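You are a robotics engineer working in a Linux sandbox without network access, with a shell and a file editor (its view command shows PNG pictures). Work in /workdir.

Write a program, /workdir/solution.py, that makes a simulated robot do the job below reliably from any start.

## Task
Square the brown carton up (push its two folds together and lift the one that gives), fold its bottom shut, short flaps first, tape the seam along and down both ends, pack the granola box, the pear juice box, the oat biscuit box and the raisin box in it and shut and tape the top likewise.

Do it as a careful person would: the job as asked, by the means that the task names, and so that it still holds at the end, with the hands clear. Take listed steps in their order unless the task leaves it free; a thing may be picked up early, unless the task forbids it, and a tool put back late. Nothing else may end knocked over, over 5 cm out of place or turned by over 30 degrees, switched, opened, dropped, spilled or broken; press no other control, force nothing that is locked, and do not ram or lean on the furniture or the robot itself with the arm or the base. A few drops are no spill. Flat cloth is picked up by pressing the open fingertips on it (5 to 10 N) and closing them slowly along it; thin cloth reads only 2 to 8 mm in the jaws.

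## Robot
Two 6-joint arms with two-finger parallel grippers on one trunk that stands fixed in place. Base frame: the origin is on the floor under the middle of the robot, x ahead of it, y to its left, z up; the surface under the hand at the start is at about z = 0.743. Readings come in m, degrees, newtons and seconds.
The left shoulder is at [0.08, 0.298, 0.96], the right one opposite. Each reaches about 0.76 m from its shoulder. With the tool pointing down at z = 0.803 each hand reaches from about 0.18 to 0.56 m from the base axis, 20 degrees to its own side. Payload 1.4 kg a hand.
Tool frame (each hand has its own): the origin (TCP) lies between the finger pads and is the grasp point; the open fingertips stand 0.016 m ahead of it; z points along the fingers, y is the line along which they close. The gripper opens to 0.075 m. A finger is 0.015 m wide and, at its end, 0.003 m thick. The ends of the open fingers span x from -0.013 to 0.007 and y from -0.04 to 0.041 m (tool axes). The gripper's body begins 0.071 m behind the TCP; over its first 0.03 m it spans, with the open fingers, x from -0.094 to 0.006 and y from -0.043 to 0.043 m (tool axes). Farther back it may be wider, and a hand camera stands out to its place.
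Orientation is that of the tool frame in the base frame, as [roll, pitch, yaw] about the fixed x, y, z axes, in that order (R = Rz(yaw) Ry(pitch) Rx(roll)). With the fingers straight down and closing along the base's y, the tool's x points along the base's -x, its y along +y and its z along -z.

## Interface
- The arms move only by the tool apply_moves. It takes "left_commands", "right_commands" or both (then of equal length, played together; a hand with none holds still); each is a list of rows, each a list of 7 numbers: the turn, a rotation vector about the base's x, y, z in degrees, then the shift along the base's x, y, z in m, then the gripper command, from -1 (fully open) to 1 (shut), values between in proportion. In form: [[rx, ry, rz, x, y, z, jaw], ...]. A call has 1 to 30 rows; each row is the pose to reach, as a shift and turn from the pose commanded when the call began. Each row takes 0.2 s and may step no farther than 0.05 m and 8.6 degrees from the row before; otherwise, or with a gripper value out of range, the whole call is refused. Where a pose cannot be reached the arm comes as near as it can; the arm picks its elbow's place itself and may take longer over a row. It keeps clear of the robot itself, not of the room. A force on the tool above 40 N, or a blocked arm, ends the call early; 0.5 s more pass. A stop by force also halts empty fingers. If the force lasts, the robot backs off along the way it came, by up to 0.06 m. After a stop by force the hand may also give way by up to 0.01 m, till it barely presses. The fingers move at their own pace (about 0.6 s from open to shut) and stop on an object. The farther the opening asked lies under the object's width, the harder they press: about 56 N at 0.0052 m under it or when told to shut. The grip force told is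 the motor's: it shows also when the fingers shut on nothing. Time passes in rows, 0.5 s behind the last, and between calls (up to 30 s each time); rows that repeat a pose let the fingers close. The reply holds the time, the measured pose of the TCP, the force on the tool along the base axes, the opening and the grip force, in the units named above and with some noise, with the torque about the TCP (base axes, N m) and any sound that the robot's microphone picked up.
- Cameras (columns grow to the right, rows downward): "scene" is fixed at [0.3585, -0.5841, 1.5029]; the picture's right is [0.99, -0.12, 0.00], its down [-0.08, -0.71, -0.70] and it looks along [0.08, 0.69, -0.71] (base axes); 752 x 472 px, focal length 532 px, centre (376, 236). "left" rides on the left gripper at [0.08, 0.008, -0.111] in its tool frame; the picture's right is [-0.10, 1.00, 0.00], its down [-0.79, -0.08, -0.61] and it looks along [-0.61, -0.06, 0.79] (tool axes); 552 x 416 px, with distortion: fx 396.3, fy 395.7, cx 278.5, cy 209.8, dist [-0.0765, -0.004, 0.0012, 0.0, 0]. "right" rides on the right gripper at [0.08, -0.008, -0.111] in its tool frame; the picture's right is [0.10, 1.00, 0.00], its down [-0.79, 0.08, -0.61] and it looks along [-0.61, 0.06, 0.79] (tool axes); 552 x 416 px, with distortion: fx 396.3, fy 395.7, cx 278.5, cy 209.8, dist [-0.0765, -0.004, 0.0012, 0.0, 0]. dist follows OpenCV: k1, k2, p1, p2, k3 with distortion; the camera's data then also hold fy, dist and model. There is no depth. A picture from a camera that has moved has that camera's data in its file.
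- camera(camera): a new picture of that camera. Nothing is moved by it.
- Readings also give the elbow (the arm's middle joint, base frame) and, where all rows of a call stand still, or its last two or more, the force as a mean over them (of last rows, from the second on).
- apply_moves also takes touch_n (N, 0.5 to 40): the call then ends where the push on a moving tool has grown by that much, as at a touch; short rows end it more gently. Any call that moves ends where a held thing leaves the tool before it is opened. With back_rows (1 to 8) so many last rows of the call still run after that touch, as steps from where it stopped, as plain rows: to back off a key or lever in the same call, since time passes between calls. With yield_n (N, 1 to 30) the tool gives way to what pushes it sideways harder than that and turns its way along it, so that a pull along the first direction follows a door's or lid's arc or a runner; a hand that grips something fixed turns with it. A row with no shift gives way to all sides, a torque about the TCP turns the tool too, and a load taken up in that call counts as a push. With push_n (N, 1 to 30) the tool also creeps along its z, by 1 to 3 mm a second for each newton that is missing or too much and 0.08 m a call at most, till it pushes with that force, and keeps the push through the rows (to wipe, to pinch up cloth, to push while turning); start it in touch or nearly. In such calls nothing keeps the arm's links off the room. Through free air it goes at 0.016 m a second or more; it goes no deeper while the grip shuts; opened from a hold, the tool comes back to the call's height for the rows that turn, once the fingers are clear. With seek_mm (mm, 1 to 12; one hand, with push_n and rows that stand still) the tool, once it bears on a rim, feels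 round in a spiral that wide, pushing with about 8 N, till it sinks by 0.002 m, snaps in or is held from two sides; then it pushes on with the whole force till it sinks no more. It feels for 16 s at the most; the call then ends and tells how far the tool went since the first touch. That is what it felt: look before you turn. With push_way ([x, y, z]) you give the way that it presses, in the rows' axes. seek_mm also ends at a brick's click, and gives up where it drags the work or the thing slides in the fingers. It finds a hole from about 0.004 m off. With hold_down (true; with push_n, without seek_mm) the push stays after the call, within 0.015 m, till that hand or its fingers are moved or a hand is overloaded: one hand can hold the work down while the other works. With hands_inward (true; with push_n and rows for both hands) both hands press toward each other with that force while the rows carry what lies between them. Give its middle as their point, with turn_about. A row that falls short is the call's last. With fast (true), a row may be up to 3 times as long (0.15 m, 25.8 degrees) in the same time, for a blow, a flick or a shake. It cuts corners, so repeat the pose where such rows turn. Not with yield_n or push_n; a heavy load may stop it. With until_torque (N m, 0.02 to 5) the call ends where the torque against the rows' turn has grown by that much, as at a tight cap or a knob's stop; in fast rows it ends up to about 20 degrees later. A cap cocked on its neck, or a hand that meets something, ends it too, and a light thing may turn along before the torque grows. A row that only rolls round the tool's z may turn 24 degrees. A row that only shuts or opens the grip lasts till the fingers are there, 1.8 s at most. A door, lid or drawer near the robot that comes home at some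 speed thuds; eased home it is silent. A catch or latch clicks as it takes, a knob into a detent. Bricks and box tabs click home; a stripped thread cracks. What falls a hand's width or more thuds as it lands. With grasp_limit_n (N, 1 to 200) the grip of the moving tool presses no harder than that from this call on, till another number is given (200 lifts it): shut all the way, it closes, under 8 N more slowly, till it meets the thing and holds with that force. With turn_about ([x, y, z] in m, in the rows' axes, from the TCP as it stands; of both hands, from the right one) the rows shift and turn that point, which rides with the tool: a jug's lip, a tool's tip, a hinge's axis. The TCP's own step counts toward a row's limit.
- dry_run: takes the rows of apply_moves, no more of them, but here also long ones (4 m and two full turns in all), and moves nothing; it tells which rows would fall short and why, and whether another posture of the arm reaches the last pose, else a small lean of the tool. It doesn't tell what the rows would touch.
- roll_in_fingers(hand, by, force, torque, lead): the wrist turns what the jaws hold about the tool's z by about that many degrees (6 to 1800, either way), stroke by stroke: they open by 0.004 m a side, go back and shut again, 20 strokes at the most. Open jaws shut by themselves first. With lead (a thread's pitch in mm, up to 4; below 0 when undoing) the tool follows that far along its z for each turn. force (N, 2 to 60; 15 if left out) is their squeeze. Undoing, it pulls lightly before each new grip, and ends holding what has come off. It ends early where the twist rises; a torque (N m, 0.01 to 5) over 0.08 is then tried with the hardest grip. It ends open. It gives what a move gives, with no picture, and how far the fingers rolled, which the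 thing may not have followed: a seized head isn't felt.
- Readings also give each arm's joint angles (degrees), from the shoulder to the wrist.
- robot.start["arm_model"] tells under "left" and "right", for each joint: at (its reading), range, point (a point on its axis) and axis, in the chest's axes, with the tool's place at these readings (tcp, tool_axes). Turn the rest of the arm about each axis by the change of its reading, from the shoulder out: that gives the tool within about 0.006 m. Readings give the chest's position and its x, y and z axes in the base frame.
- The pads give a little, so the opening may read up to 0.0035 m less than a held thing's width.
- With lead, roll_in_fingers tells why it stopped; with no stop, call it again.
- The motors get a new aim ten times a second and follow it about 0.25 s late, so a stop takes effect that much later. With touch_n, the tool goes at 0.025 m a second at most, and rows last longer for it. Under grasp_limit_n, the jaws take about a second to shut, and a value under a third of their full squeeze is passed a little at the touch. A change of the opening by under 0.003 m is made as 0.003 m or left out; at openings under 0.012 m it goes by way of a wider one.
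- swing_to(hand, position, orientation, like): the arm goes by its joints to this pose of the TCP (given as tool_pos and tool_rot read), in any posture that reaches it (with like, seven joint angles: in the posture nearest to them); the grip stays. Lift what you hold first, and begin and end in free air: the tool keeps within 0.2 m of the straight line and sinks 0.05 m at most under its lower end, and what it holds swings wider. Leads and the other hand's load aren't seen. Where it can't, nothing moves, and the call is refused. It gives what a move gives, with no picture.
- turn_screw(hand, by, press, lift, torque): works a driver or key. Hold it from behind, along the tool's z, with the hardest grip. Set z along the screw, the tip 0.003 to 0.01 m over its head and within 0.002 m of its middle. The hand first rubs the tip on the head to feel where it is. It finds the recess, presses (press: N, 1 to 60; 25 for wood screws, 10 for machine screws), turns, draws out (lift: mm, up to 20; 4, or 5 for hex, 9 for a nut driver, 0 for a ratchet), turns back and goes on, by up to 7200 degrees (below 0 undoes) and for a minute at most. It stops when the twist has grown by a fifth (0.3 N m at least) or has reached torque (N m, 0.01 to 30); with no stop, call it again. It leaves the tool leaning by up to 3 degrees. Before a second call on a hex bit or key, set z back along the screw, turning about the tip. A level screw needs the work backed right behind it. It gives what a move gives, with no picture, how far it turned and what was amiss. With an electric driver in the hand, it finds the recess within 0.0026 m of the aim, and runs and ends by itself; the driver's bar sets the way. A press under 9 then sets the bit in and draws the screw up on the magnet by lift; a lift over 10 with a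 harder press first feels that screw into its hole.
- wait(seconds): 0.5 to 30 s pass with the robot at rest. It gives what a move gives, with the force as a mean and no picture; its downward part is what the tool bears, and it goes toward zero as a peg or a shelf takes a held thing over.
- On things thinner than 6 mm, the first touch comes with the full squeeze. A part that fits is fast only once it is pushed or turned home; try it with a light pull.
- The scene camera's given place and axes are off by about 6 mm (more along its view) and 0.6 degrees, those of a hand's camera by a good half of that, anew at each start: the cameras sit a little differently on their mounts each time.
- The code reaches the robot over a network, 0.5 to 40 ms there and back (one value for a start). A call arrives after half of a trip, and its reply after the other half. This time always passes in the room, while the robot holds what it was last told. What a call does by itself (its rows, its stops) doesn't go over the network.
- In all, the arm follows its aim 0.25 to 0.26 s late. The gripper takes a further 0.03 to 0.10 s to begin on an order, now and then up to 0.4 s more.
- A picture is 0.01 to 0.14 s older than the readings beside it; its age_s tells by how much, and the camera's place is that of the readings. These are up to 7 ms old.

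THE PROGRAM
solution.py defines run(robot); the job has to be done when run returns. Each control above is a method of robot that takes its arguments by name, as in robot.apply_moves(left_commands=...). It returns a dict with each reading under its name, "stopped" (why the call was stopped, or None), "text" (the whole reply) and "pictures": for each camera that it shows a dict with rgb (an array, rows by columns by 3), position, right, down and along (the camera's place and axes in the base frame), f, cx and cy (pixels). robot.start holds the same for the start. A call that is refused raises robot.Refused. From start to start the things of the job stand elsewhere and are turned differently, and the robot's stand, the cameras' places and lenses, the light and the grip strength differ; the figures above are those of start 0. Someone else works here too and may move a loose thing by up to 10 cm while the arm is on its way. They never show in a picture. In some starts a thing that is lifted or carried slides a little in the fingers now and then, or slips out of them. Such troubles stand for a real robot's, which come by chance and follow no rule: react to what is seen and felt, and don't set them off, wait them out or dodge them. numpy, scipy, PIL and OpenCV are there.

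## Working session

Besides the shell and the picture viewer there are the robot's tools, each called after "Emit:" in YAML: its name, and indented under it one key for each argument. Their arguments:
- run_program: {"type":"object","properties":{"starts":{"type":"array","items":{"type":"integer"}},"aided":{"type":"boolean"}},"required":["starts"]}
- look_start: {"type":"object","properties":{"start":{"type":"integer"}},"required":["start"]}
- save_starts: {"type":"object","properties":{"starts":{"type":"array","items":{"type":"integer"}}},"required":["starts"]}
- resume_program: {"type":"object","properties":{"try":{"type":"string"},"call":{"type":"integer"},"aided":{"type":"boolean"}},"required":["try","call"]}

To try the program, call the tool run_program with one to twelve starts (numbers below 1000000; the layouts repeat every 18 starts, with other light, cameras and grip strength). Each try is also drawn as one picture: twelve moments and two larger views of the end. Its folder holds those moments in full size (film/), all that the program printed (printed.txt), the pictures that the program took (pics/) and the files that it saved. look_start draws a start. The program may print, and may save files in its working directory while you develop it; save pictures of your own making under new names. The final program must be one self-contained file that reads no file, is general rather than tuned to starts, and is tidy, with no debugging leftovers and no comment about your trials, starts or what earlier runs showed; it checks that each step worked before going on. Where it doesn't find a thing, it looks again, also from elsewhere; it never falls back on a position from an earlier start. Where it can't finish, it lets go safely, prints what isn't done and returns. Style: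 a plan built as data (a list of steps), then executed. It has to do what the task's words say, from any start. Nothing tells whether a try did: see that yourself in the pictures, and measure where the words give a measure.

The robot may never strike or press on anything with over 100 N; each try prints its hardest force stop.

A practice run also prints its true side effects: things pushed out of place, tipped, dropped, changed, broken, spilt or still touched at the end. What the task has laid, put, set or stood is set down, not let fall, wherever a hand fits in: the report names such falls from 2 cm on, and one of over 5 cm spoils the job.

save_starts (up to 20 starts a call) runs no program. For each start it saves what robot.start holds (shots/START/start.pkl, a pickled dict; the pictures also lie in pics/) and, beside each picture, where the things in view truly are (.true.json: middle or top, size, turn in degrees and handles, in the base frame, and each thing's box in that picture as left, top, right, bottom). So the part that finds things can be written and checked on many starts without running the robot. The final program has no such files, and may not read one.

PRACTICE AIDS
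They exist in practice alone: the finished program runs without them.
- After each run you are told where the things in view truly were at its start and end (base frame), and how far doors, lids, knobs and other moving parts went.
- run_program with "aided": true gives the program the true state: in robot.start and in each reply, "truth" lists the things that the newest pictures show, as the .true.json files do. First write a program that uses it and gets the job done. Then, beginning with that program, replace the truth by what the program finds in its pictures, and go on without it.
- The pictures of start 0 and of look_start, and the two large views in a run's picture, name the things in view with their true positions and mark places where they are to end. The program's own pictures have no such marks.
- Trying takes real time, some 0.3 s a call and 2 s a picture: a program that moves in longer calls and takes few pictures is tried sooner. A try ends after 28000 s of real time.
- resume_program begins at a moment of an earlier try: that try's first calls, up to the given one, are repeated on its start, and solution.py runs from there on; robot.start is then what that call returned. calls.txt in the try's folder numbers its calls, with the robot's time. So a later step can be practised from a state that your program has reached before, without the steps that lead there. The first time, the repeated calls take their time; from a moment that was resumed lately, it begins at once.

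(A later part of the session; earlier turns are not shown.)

```bash
cd /workdir && wc -l src/*.py && cat src/i_fold.py
```

```text
   118 src/a_geometry.py
   345 src/b_arm.py
   193 src/c_view.py
   271 src/d_things.py
   106 src/e_carton.py
   158 src/f_bench.py
   106 src/g_shift.py
   140 src/h_square.py
   164 src/i_fold.py
   108 src/j_handle.py
   183 src/k_tape.py
    89 src/l_boxes.py
    45 src/m_station.py
   131 src/n_pack.py
    88 src/y_plan.py
  2245 total


# ---------------------------------------------------------------- folding the flaps

TAPING_PLACE = (0.45, -0.15, 48)


def against_flap(carton, name, tool, angle, radius=0.074, force=0.0, gap=0.0):
    """A tool's aim on a flap that stands at an angle; the tool's own p shifts it along the crease."""
    spot, normal = carton.on_flap(name, angle, radius)
    return tool.shifted(spot + (0.002 + gap) * normal, -force * normal)


def fold_against(bench, hand, name, tool, brace):
    """Fold a flap, pushing harder where it sticks, while the other hand takes up the push at the aim `brace`."""
    robot, carton, other = bench.robot, bench.carton, OTHER[hand]
    crease, outward = carton.on_flap(name, 0, 0)
    angle, radius, force, slid = carton.flaps[name], 0.069, 4.5, ZERO
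    for _ in range(15):
        aim = against_flap(carton, name, tool, angle + 10 + angle / 12, radius, force)
        robot.move(step=0.008, **{hand: aim.shifted(slid, aim.force), other: replace(brace, force=brace.force - aim.force * LEVEL)})
        slid = ((robot.place(other) - brace.p) @ outward) * outward
        tip = robot.place(hand) - crease - slid
        gained = angle_of(tip[2], -tip @ outward) - angle
        angle, force = angle + gained, np.clip(force + (8 - gained) / 4, 4, 11)
        radius = np.clip(radius + 0.7 * (0.071 - math.hypot(tip[2], tip @ outward)), 0.054, 0.08)
        peek(bench, 'scene', 'left'); tips(bench, angle, force, radius * 1000)
        if angle > 56:
            bench.carton = carton.moved(slid).folded(**{name: 50.0})
            return bench.carton
    raise Failed(f'the {name} flap does not fold')


def crease_pinch(bench, carton, name):
    """The room to spare, the hand, and its aims for bending a short flap by a pinch: before, at each angle, and after."""
    lean, along = combinations(range(0, 61, 10), (-0.03, -0.01, 0.01, 0.03))
    options = []
    for hand in SIDE:
        tests = []
        for angle, radius in ((0, 0.115), (0, 0.07), (15, 0.07), (30, 0.07), (45, 0.07), (60, 0.07), (30, 0.115)):
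            spot, normal = carton.on_flap(name, angle, radius)
            aims = Aim(spot - CARD / 2 * normal + along[:, None] * carton.R[:, 0],
                       carton.R @ Rx(SIDE[name] * angle) @ Ry(180 - lean), point=ZERO)
            tests.append((aims, bench.surroundings() + carton.folded(**{name: 90.0}).blocks()))
        spare = bench.robot.comfort(hand, tests, 0.03)
        merit = np.minimum(spare, ENOUGH) - np.abs(along) / 20 - lean / 30000
        options.append((merit.max(), spare[merit.argmax()], hand, [aims[merit.argmax()] for aims, _ in tests]))
    return max(options, key=lambda option: option[0])[1:]


def astride(carton, hand, roll=20):
    """An open hand astride the near long flap, so that its inner finger meets a short flap."""
    side = SIDE[hand]
    return Aim(-0.033 * carton.R[:, 0], carton.R @ slant(-68 * side, 27, -roll * side),
               point=vec(-0.003, side * (FULL_OPENING / 2 + 0.002), 0.014))


def against_short_flaps(carton, roll, *where, **how):
    return {hand: against_flap(carton, hand, astride(carton, hand, roll), *where, **how) for hand in SIDE}


def room_for_short_flaps(bench, carton):
    stages = [against_short_flaps(carton, *mark) for mark in ((20, 0, 0.074, 0, 0.04), (20, 0, 0, 0, 0.012), (20, 80), (28, 54, 0.057),
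                                                             (35, 108, 0.05), (85, 114, 0.05), (85, 95, 0.05))]
    stages[-1] = each(stages[-1], lambda aim: aim.shifted(-0.1 * aim.R[:, 2]))
    spare = min(bench.robot.comfort(hand, [(stage[hand], bench.surroundings()) for stage in stages], FULL_OPENING)[0] for hand in SIDE)
    return spare if spare < 0 else min(spare, *(crease_pinch(bench, carton, name)[0] for name in SIDE))


def break_crease(bench, name):
    """Bend a short flap for the first time. It is pinched, as the push that this takes would shear the carton."""
    robot = bench.robot
    _, hand, (before, *arc, after) = crease_pinch(bench, replace(bench.carton, skew=0.0), name)
    pinch_flap(bench, hand, before, arc[0])
    robot.move(step=0.01, turn=5, rest=10, **{hand: arc[1:]})
    peek(bench, 'scene', hand); tips(bench)
    bench.carton = bench.carton.folded(**{name: 30.0})
    robot.move(rest=0, **{hand: arc[3:1:-1]})
    robot.grip(**{hand: 0.04})
    robot.move(**{hand: after})
    bench.look((0.015, 5, 4, 8), flaps=[name])
    if bench.carton.flaps[name] < 18:
        raise Failed(f'the {name} flap does not bend')


def fold_short_flaps(bench):
    """Fold both short flaps in; then roll the hands, so that the near long flap comes over and keeps them down."""
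    bring_carton(bench, (0.43, -0.06, 0), room_for_short_flaps)
    robot = bench.robot
    for name in SIDE:
        if bench.carton.flaps[name] < 18:
            break_crease(bench, name)
    robot.travel(bench.obstacles(), FULL_OPENING, **against_short_flaps(bench.carton, 20, 0, gap=0.04))
    both = functools.partial(against_short_flaps, bench.carton)
    robot.move(rest=0, **both(20, 0, 0.07, gap=0.012))
    peek(bench, 'scene', 'left')
    robot.follow([both(20 + angle / 7, angle, 0.068 - angle / 6000, min(5, angle / 7 - 2.5)) for angle in range(18, 109, 18)], step=0.01)
    peek(bench, 'scene', 'left'); tips(bench)
    robot.follow([both(roll, angle, 0.049, 7) for roll, angle in ((50, 108), (70, 110), (85, 114))], step=0.01, turn=5)
    robot.grip(left=0.04, right=0.04)
    robot.wait(2.5)
    peek(bench, 'scene', 'left', 'right')
    robot.grip(left=FULL_OPENING, right=FULL_OPENING)
    robot.follow([both(85, 95, 0.05), each(both(85, 95, 0.05), lambda aim: aim.shifted(-0.1 * aim.R[:, 2]))], step=0.012)
    bench.carton = bench.carton.folded(left=86.0, right=86.0, near=28.0)
    bench.look((0.015, 5, 2, 10), flaps=WALLS)
    if min(bench.carton.flaps[hand] for hand in SIDE) < 70:
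        raise Failed('the short flaps do not stay down')


def long_flap_tools(bench, carton):
    """The room to spare and each hand's posture: shut left fingertips on the far side, open right ones on the near.

    The upper right finger pushes the near flap down, and the lower one ends up in front of the near wall.
    """
    swivel, dip, roll = combinations(range(-75, 76, 15), range(15, 66, 10), range(-90, 91, 30))
    aside, steep = combinations(range(-20, 21, 10), (52, 58, 64))
    choices = {'left': (Aim(ZERO, slant(carton.yaw + 180 + swivel, dip, roll)), np.abs(swivel) + np.abs(dip - 35)),
               'right': (Aim(ZERO, slant(carton.yaw + aside, steep, 90), point=TIP + 0.039 * EY), np.abs(aside) + np.abs(steep - 58))}
    tools, least, other = {}, 1.0, None
    for hand, name in (('right', 'near'), ('left', 'far')):
        candidates, awkward = choices[hand]
        tests = [(against_flap(carton, name, candidates, angle, radius),
                  bench.surroundings() + carton.folded(near=angle, far=angle).blocks(), other)
                 for angle, radius in ((0, 0.0 if hand == 'left' else 0.074), (0, 0.074), (50, 0.074), (90, 0.06))]
        spare = bench.robot.comfort(hand, tests, FULL_OPENING * (hand == 'right'))
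        best = np.argmax(np.minimum(spare, 1.5 * ENOUGH) - awkward / 30000)
        tools[hand], least, other = candidates[best], min(least, spare[best]), bench.robot.arms[hand].joints(tests[-1][0][best])[0]
    return least, tools


def room_to_close(bench, carton):
    spare = room_to_tape(bench, carton)
    return spare if spare < 0 else min(spare, long_flap_tools(bench, carton)[0])


def fold_long_flaps(bench):
    """Fold the near long flap, which keeps the short ones out of the way of the far one; then crease both."""
    bring_carton(bench, TAPING_PLACE, room_to_close)
    robot, carton = bench.robot, bench.carton
    tools = long_flap_tools(bench, carton)[1]

    def near(*where, **how):
        return against_flap(bench.carton, 'near', tools['right'], *where, **how)

    def far(*where, **how):
        return against_flap(bench.carton, 'far', tools['left'], *where, **how)

    robot.grip(left=0.0, right=FULL_OPENING)
    robot.travel(bench.obstacles(), left=far(0, 0, gap=0.03), right=near(carton.flaps['near'], gap=0.03))
    robot.move(step=0.012, left=far(0, 0, gap=0.01), right=near(carton.flaps['near'], gap=0.012))
    robot.settle(*SIDE)
    fold_against(bench, 'right', 'near', tools['right'], far(0, 0))
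    robot.move(step=0.008, rest=0, right=near(90, 0.056, 10), left=far(0, 0, gap=0.006))
    robot.move(step=0.015, right=near(90, 0.064, 10), left=[far(0, 0.02, gap=0.015), far(carton.flaps['far'], gap=0.012)])
    robot.settle('left')
    peek(bench, 'scene', 'left'); tips(bench)
    fold_against(bench, 'left', 'far', tools['left'], robot.aim('right'))
    robot.move(step=0.008, rest=15, left=far(90, 0.066, 9), right=near(90, 0.06, 9))
    peek(bench, 'scene', 'left', 'right'); tips(bench)
    robot.relax(*SIDE)
    robot.follow([{'left': far(angle, 0.068), 'right': near(angle, 0.058)} for angle in range(90, 10, -15)])
    bench.carton = bench.carton.folded(left=88.0, right=88.0)
    bench.look((0.015, 5, 2, 8), flaps=LONG_FLAPS)
```

```bash
cd /workdir && cat src/a_geometry.py src/b_arm.py
```

```text
import contextlib
import copy
import functools
import itertools
import math
import re
from dataclasses import dataclass, field, replace

import cv2
import numpy as np
from scipy import linalg, optimize
from scipy.spatial.transform import Rotation


class Failed(Exception):
    """A step did not work."""


# ---------------------------------------------------------------- geometry
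# Lengths are in metres, angles in degrees. Most functions also take whole arrays of candidates.

def vec(*values):
    return np.stack(np.broadcast_arrays(*values), axis=-1).astype(float)


ZERO, EX, EY, UP = vec(0, 0, 0), vec(1, 0, 0), vec(0, 1, 0), vec(0, 0, 1)
LEVEL = EX + EY


def norm(v):
    return np.linalg.norm(v, axis=-1)


def unit(v):
    return v / np.linalg.norm(v, axis=-1, keepdims=True)


def sin(degrees):
    return np.sin(np.radians(degrees))


def cos(degrees):
    return np.cos(np.radians(degrees))


def angle_of(x, y):
    return np.degrees(np.arctan2(y, x))


def heading(v):
    return angle_of(v[..., 0], v[..., 1])


def direction(degrees):
    return vec(cos(degrees), sin(degrees), 0)


def wrap(degrees, period=360):
    return (degrees + period / 2) % period - period / 2


def about_axis(i, degrees):
    c, s, j, k = cos(degrees), sin(degrees), (i + 1) % 3, (i + 2) % 3
    R = np.zeros(np.shape(c) + (3, 3))
    R[..., i, i], R[..., j, j], R[..., k, k], R[..., k, j], R[..., j, k] = 1, c, c, s, -s
    return R


def Rx(degrees):
    return about_axis(0, degrees)


def Ry(degrees):
    return about_axis(1, degrees)


def Rz(degrees):
    return about_axis(2, degrees)


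def slant(azimuth, dip, roll=0):
    """The axes of a tool that points along an azimuth and dips below the horizon."""
    return Rz(azimuth) @ Ry(90 + dip) @ Rz(roll)


def turned(R, v):
    return (R @ v[..., None])[..., 0]


def from_rotvec(degrees):
    return Rotation.from_rotvec(degrees, degrees=True).as_matrix()


def to_rotvec(R):
    return Rotation.from_matrix(R).as_rotvec(degrees=True)


def combinations(*choices):
    """One flat array for each list of choices, together covering all combinations."""
    return [axis.ravel().astype(float) for axis in np.meshgrid(*choices)]


@dataclass
class Block:
    """A cuboid: its middle, its axes and its edge lengths."""
    centre: np.ndarray
    R: np.ndarray
    size: np.ndarray
    touchable: bool = False       # whether the fingers are meant to come right up to it

    def distance(self, points):
        d = np.abs((points - self.centre) @ self.R) - self.size / 2
        return norm(np.maximum(d, 0)) + np.minimum(d.max(axis=-1), 0)


def distance_to(blocks, points):
    return np.min([block.distance(points) for block in blocks], axis=0, initial=1.0)


# ---------------------------------------------------------------- the arms

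SIDE = {'left': 1.0, 'right': -1.0}
OTHER = {'left': 'right', 'right': 'left'}
ARM_BASE = {hand: vec(0.06, 0.3 * side, 0.96) for hand, side in SIDE.items()}
UPPER_ARM, FOREARM, FOREARM_BEND, WRIST = 0.264, 0.2523, 13.76, 0.074
WRIST_TO_TCP = vec(0.044, 0, 0.1665)
Q_MIN, Q_MAX = vec(-148, -88, 20, -88, -88, -118), vec(173, 118, 175, 88, 88, 118)
SWEEP = vec(8, 7, 6, 4, 3, 2) / 1000               # about how far the hand goes per degree of a joint
STIFFNESS = vec(80, 80, 80, 10, 10, 10)            # N m per radian
FULL_OPENING = 0.075
TIP = vec(-0.003, 0, 0.016)                        # between the fingertips, in the tool frame
CAMERA = vec(0.08, 0, -0.111)
TRUNK = Block(vec(-0.05, 0, 0.766), np.eye(3), vec(0.422, 0.866, 0.222))


def joint_places(hand, q):
    """Shoulder, elbow, both wrist joints and the tool's axes for joint angles q."""
    azimuth, lift, bend, flex, yaw, roll = np.moveaxis(q, -1, 0)
    pitch = lift + bend + flex
    pitches = vec(90, lift, lift + bend - FOREARM_BEND, pitch)[..., None]
    links = (sin(pitches) * direction(azimuth)[..., None, :] + cos(pitches) * UP)
    places = ARM_BASE[hand] + np.cumsum(links * [[0.02], [UPPER_ARM], [FOREARM], [WRIST]], axis=-2)
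    return *np.moveaxis(places, -2, 0), Rz(azimuth) @ Ry(pitch) @ Rx(yaw) @ Rz(roll)


def forward(hand, q):
    *_, knuckle, R = joint_places(hand, q)
    return knuckle + R @ WRIST_TO_TCP, R


def inverse(hand, p, R):
    """Joint angles for a tool pose, and how many degrees they stay inside their range."""
    c = p - R @ WRIST_TO_TCP - ARM_BASE[hand]
    azimuth = heading(c)
    M = Rz(-azimuth) @ R
    yaw = -np.degrees(np.arcsin(np.clip(M[..., 1, 2], -1, 1)))
    pitch = (angle_of(M[..., 2, 2], M[..., 0, 2]) + 30) % 360 - 30
    out, up = norm(c * LEVEL) - 0.02 - WRIST * sin(pitch), c[..., 2] - WRIST * cos(pitch)
    span = np.hypot(out, up)
    bend = np.degrees(np.arccos(np.clip((span ** 2 - UPPER_ARM ** 2 - FOREARM ** 2) / (2 * UPPER_ARM * FOREARM), -1, 1)))
    shoulder = angle_of(up, out) - angle_of(UPPER_ARM + FOREARM * cos(bend), FOREARM * sin(bend))
    elbow = bend + FOREARM_BEND
    q = vec(azimuth, shoulder, elbow, pitch - shoulder - elbow, yaw, angle_of(M[..., 1, 1], M[..., 1, 0]))
    return q, np.minimum(np.minimum(q - Q_MIN, Q_MAX - q).min(axis=-1), (UPPER_ARM + FOREARM - span) * 600)


def lean_for(hand, q, force, point):
    """How far the soft joints must be aimed past q to exert a force at a point of the tool."""
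    shoulder, elbow, wrist, knuckle, R = joint_places(hand, q)
    at = knuckle + R @ (WRIST_TO_TCP + point)
    across = Rz(q[0])[:, 1]
    axes = np.array([UP, across, across, across, R @ Rz(-q[5])[:, 0], R[:, 2]])
    places = np.array([ARM_BASE[hand], shoulder, elbow, wrist, knuckle, knuckle])
    return np.degrees(np.cross(axes, at - places) @ force / STIFFNESS)


def friction(q):
    """The degrees by which each joint trails; the shoulder trails more as the arm reaches out."""
    return vec(0.35, 0.88 + 0.95 * sin(q[1]), 0.95, 0.75, 0.6, 0.5)


def hand_balls(opening):
    """Balls that cover the hand and its camera: x, y, z in the tool frame, radius, and leeway for touching."""
    half = opening / 2
    paired = np.array([(-0.003, half + 0.001, 0.009, 0.007, 0.03), (-0.010, half + 0.003, -0.012, 0.012, 0.014),
                       (-0.020, 0.7 * half + 0.008, -0.038, 0.020, 0.007),
                       (-0.016, 0.021, -0.082, 0.024, 0), (-0.071, 0.021, -0.086, 0.024, 0)])
    single = [(-0.044, 0, -0.125, 0.036, 0), (0.082, 0, -0.122, 0.027, 0), (0.03, 0, -0.13, 0.014, 0)]
    return np.vstack([paired, paired * (1, -1, 1, 1, 1), single])


@dataclass
class Aim:
    """Where a point of the tool is to be, how the tool is turned and what force it exerts there."""
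    p: np.ndarray
    R: np.ndarray
    force: np.ndarray = field(default_factory=ZERO.copy)
    point: np.ndarray = field(default_factory=TIP.copy)

    @property
    def tcp(self):
        return self.p - self.R @ self.point

    def __getitem__(self, index):
        return replace(self, p=self.p[index] if self.p.ndim > 1 else self.p,
                       R=self.R[index] if self.R.ndim > 2 else self.R)

    def shifted(self, by, force=ZERO):
        return replace(self, p=self.p + by, force=force)

    def toward(self, goal, share):
        start = self.tcp + self.R @ goal.point
        return Aim(start + (goal.p - start) * share, from_rotvec(to_rotvec(goal.R @ self.R.T) * share) @ self.R,
                   self.force + (goal.force - self.force) * share, goal.point)

    def rows_to(self, goal, step, turn):
        shift, angle = norm(goal.p - self.tcp - self.R @ goal.point), norm(to_rotvec(goal.R @ self.R.T))
        return max(1, math.ceil(max(shift / step, angle / turn, norm(goal.force - self.force) / 4) - 1e-6))


class Arm:
    """What is known of one arm: its aim, its last command and what it carries."""

    def __init__(self, hand):
        self.hand = hand
        self.opening = FULL_OPENING
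        self.twist = np.eye(3)                     # from the tool's axes as read to the real ones
        self.aim = self.q = self.command = self.drag = self.trim = None
        self.weight = self.weight_at = self.load_balls = None
        self.carry()

    def start_from(self, p, R):
        self.command, self.aim = Aim(p, R, point=ZERO), Aim(p, R @ self.twist, point=ZERO)
        self.q = inverse(self.hand, p, R)[0]
        self.drag, self.trim = np.zeros(6), np.zeros(6)

    def carry(self, weight=0.0, weight_at=ZERO, balls=()):
        self.weight, self.weight_at, self.load_balls = weight, weight_at, np.reshape(balls, (-1, 5))

    def balls(self, q, opening=None):
        """Centres, radii and leeways of the balls that cover the hand, its load and, last, the arm's links."""
        tool = np.vstack([hand_balls(self.opening if opening is None else opening), self.load_balls])
        shoulder, elbow, wrist, knuckle, R = joint_places(self.hand, q)
        motor = knuckle - 0.068 * (R @ Rz(-q[..., 5]))[..., 0]
        links = [motor, knuckle, *(wrist + (elbow - wrist) * k for k in (0, 0.25, 0.5, 0.75, 1)),
                 *(elbow + (shoulder - elbow) * k for k in (0.3, 0.6))]
        on_tool = knuckle[..., None, :] + (tool[:, :3] @ self.twist.T + WRIST_TO_TCP) @ np.swapaxes(R, -1, -2)
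        return (np.concatenate([on_tool, np.stack(links, axis=-2)], axis=-2),
                np.r_[tool[:, 3], 0.04, 0.04, 0.045, 0.04, 0.04, 0.052, 0.07, 0.045, 0.045], np.r_[tool[:, 4], np.zeros(9)])

    def joints(self, aim):
        return inverse(self.hand, aim.tcp, aim.R @ self.twist.T)

    def aim_at(self, q):
        p, R = forward(self.hand, q)
        return Aim(p, R @ self.twist, point=ZERO)

    def solve(self, aim):
        """Joint angles for an aim; at the end of the arm's reach the tool may lean a little."""
        def miss(angles):
            got = self.aim_at(angles)
            return np.r_[(got.p + got.R @ aim.point - aim.p) / 0.004, to_rotvec(got.R @ aim.R.T) / 15]

        q, slack = self.joints(aim)
        if slack < 2:
            low, high = Q_MIN + vec(2, 2, 12, 2, 2, 2), Q_MAX - 2
            q = optimize.least_squares(miss, np.clip(q, low + 0.01, high - 0.01), bounds=(low, high), max_nfev=20).x
            if norm(miss(q)) > 1:
                raise Failed(f'the {self.hand} hand cannot reach {aim.p.round(3)}')
        return q

    def commands(self, path, joints):
        """Poses to command so that the soft, sticky joints follow a path of aims."""
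        result = []
        for aim, q, ahead in zip(path, joints, joints[1:] + joints[-1:]):
            self.drag = np.clip(self.drag + 6 * (q - self.q), -friction(q), friction(q))
            self.aim, self.q = aim, q
            lean = lean_for(self.hand, q, aim.force, aim.point) + lean_for(self.hand, q, self.weight * UP, self.weight_at)
            lead = (ahead - q) * (0, 0, 0, 0.6, 0.6, 0.6)
            target = np.clip(q + self.drag + self.trim + lean + lead, Q_MIN + 1, Q_MAX - 1)
            result.append(Aim(*forward(self.hand, target), point=ZERO))
        return result


class Robot:
    """Moves both arms along lines, with forces, and round obstacles."""

    def __init__(self, api):
        self.api = api
        self.reply = api.start
        self.heard = ''
        self.random = np.random.default_rng(0)
        self.arms = {hand: Arm(hand) for hand in SIDE}
        for hand, arm in self.arms.items():
            arm.start_from(*self.reading(hand))

    def reading(self, hand):
        R = Rotation.from_euler('xyz', self.reply[hand + '_tool_rot'], degrees=True).as_matrix()
        return vec(*self.reply[hand + '_tool_pos']), R

    def place(self, hand):
        """Where the aimed point of a tool has got to."""
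        (p, R), arm = self.reading(hand), self.arms[hand]
        return p + R @ arm.twist @ arm.aim.point

    def aim(self, hand):
        return self.arms[hand].aim

    def opening(self, hand):
        return self.reply[hand + '_opening']

    def picture(self, camera):
        return self.api.camera(camera=camera)['pictures'][camera]

    def play(self, paths, rest=1, **options):
        """Follow one aim a row with each hand in paths."""
        count = max(map(len, paths.values())) + rest
        paths = {hand: path + path[-1:] * (count - len(path)) for hand, path in paths.items()}
        joints = {hand: [self.arms[hand].solve(aim) for aim in path] for hand, path in paths.items()}
        marks = {hand: [self.arms[hand].command] + self.arms[hand].commands(paths[hand], joints[hand]) for hand in paths}
        rows = {hand: [] for hand in paths}
        for i in range(count):
            parts = max(m[i].rows_to(m[i + 1], 0.048, 8.4) for m in marks.values())
            for hand, m in marks.items():
                rows[hand] += [m[i].toward(m[i + 1], (k + 1) / parts) for k in range(parts)]
        for first in range(0, max(map(len, rows.values())), 30):
            self.send({hand: rows[hand][first:first + 30] for hand in rows}, options)

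    def send(self, rows, options):
        """One call to the robot; raises Failed where it stops, or falls short by more than a little."""
        call = {}
        for hand, poses in rows.items():
            origin, jaw = self.arms[hand].command, 1 - 2 * self.arms[hand].opening / FULL_OPENING
            call[hand + '_commands'] = [np.r_[to_rotvec(pose.R @ origin.R.T), pose.p - origin.p, jaw].tolist() for pose in poses]
        self.reply = self.api.apply_moves(**call, **options)
        text, stopped = self.reply['text'], self.reply['stopped']
        self.heard += ''.join(line for line in text.splitlines() if 'heard' in line)
        if stopped or any(float(length) > 0.012 for length in re.findall(r'short by ([\d.]+) m', text)):
            for hand, arm in self.arms.items():
                arm.start_from(*self.stay(hand))
            raise Failed(f'the arms stopped short: {stopped or "a pose was out of reach"}')
        for hand, poses in rows.items():
            self.arms[hand].command = Aim(*self.stay(hand), point=ZERO) if f'{hand} hand out of reach' in text else poses[-1]

    def stay(self, hand):
        """Make a hand's measured pose the commanded one, and give it."""
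        pose = self.reading(hand)
        with contextlib.suppress(self.api.Refused):
            self.reply = self.api.swing_to(hand=hand, position=self.reply[hand + '_tool_pos'], orientation=self.reply[hand + '_tool_rot'])
        return pose

    def move(self, step=0.035, turn=7.0, rest=1, **routes):
        """Go on straight lines through one aim or a list of aims per hand; the hands keep in step."""
        routes = {hand: [self.aim(hand)] + (r if isinstance(r, list) else [r]) for hand, r in routes.items()}
        legs = max(map(len, routes.values()))
        routes = {hand: r + r[-1:] * (legs - len(r)) for hand, r in routes.items()}
        paths = {hand: [] for hand in routes}
        for i in range(legs - 1):
            count = max(r[i].rows_to(r[i + 1], step, turn) for r in routes.values())
            for hand, r in routes.items():
                paths[hand] += [r[i].toward(r[i + 1], (k + 1) / count) for k in range(count)]
        self.play(paths, rest)

    def follow(self, stages, **pace):
        """Move through a list of stages, each with one aim per hand."""
        self.move(**pace, **{hand: [stage[hand] for stage in stages] for hand in stages[0]})

    def grip(self, limit=200, **openings):
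        for hand, opening in openings.items():
            self.arms[hand].opening = opening
        self.play({hand: [self.aim(hand)] for hand in openings}, rest=3, grasp_limit_n=limit)

    def wait(self, seconds):
        self.reply = self.api.wait(seconds=seconds)

    def stiffen(self, *hands, gain=0.6):
        """From now on, make up for part of what the joints miss of their aim."""
        for hand in hands:
            arm, most = self.arms[hand], vec(2, 2, 2, 6, 6, 3)
            miss = arm.q - inverse(hand, *self.reading(hand))[0]
            arm.trim = np.clip(arm.trim + gain * miss * (miss * arm.drag > 0), -most, most)
            arm.drag = np.clip(arm.drag + 4 * miss, -friction(arm.q), friction(arm.q))

    def relax(self, *hands):
        for hand in hands:
            self.arms[hand].trim = np.zeros(6)

    def settle(self, *hands):
        """Bring tools that hang in free air right to their aims."""
        self.stiffen(*hands, gain=0.9)
        self.play({hand: [self.aim(hand)] for hand in hands})

    def apart(self, left, right):
        """The least distance between the arms, for joint angles of both."""
        (a, a_radii, _), (b, b_radii, _) = self.arms['left'].balls(left), self.arms['right'].balls(right)
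        return np.min(norm(a[..., None, :] - b[..., None, :, :]) - b_radii - a_radii[:, None], axis=(-1, -2))

    def room(self, hand, q, obstacles, other=None, opening=None, touching=False):
        """An arm's least distance from the obstacles, the robot's body and the other arm at angles `other`."""
        centres, radii, leeway = self.arms[hand].balls(q, opening)
        foot = Block(ARM_BASE[hand] - 0.03 * UP, np.eye(3), vec(0.13, 0.13, 0.16))
        gaps = [block.distance(centres) - radii + leeway * (touching and block.touchable) for block in [TRUNK, *obstacles]]
        gap = np.minimum(np.min(gaps, axis=(0, -1)), (foot.distance(centres) - radii)[..., :-6].min(axis=-1))
        return gap if other is None else np.minimum(gap, self.apart(**{hand: q, OTHER[hand]: other}) - 0.01)

    def comfort(self, hand, stages, opening=None):
        """How much room and reach candidates have to spare; a stage is (aims, obstacles[, the other arm's angles])."""
        solved = [self.arms[hand].joints(stage[0]) for stage in stages]
        spare = np.atleast_1d(0.002 * np.min(np.broadcast_arrays(*[slack for _, slack in solved]), axis=0))
        for (q, _), (_, *around) in zip(solved, stages):
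            fit = spare > 0
            q = np.broadcast_to(q, (len(spare), 6))[fit]
            spare[fit] = np.minimum(spare[fit], self.room(hand, q, *around, opening=opening, touching=True))
        return spare

    def route(self, hand, goal, obstacles, other, clearance=0.025):
        """Joint angles that lead to the goal with room to spare, by way of up to two corners."""
        start = self.arms[hand].q
        at_start, at_goal = self.room(hand, np.array([start, goal]), obstacles, other) - 0.003

        def clear(a, b):
            q = np.linspace(a, b, int(norm((b - a) * SWEEP) / 0.015) + 2)
            needed = np.minimum(at_start + 0.1 * norm((q - start) * SWEEP), at_goal + 0.1 * norm((q - goal) * SWEEP))
            return np.all(self.room(hand, q, obstacles, other) >= np.minimum(needed, clearance))

        if clear(start, goal):
            return [start, goal]
        scatter = self.random.normal(0, (0.6, 0.6, 0.7, 1, 1, 1), (1200, 6)) * np.linspace(8, 70, 1200)[:, None]
        corners = np.clip(start + (goal - start) * self.random.uniform(size=(1200, 1)) + scatter,
                          Q_MIN + (50, 30, 18, 4, 4, 4), Q_MAX - (80, 20, 14, 4, 4, 4))
        from_start, from_goal = [], [goal]
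        for q in corners[self.room(hand, corners, obstacles, other) > clearance]:
            if clear(start, q):
                from_start.append(q)
                for corner in from_goal[:8]:
                    if clear(q, corner):
                        return [start, q, corner, goal]
            elif clear(q, goal):
                from_goal.append(q)
                for corner in from_start[:8]:
                    if clear(corner, q):
                        return [start, corner, q, goal]
        raise Failed(f'the {hand} arm finds no free way')

    def travel(self, obstacles, opening=None, pace=1.0, **goals):
        """Go to aims through free air: both hands at once where they stay apart, else in the order given."""
        ends, ways = {hand: arm.q for hand, arm in self.arms.items()}, {}
        for hand, goal in goals.items():
            arm = self.arms[hand]
            final = arm.opening if opening is None else opening
            arm.opening, ends[hand] = max(arm.opening, final), arm.solve(goal)
            corners = self.route(hand, ends[hand], obstacles, ends[OTHER[hand]])
            arm.opening = final
            counts = np.ceil(np.max(np.abs(np.diff(corners, axis=0)) / (5, 6, 7, 7, 7, 8), axis=1) / pace).astype(int)
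            ways[hand] = np.vstack([np.linspace(a, b, n, endpoint=False) for a, b, n in zip(corners, corners[1:], counts)]
                                   + [ends[hand]])
        self.relax(*goals)
        rows = np.arange(max(map(len, ways.values())))
        at_once = len(ways) < 2 or self.apart(**{h: q[np.minimum(rows, len(q) - 1)] for h, q in ways.items()}).min() > 0.04
        paths = {hand: [self.arms[hand].aim_at(q) for q in way[1:-1]] + [goals[hand]] for hand, way in ways.items()}
        for group in [paths] if at_once else [{hand: path} for hand, path in paths.items()]:
            self.play(group)
```

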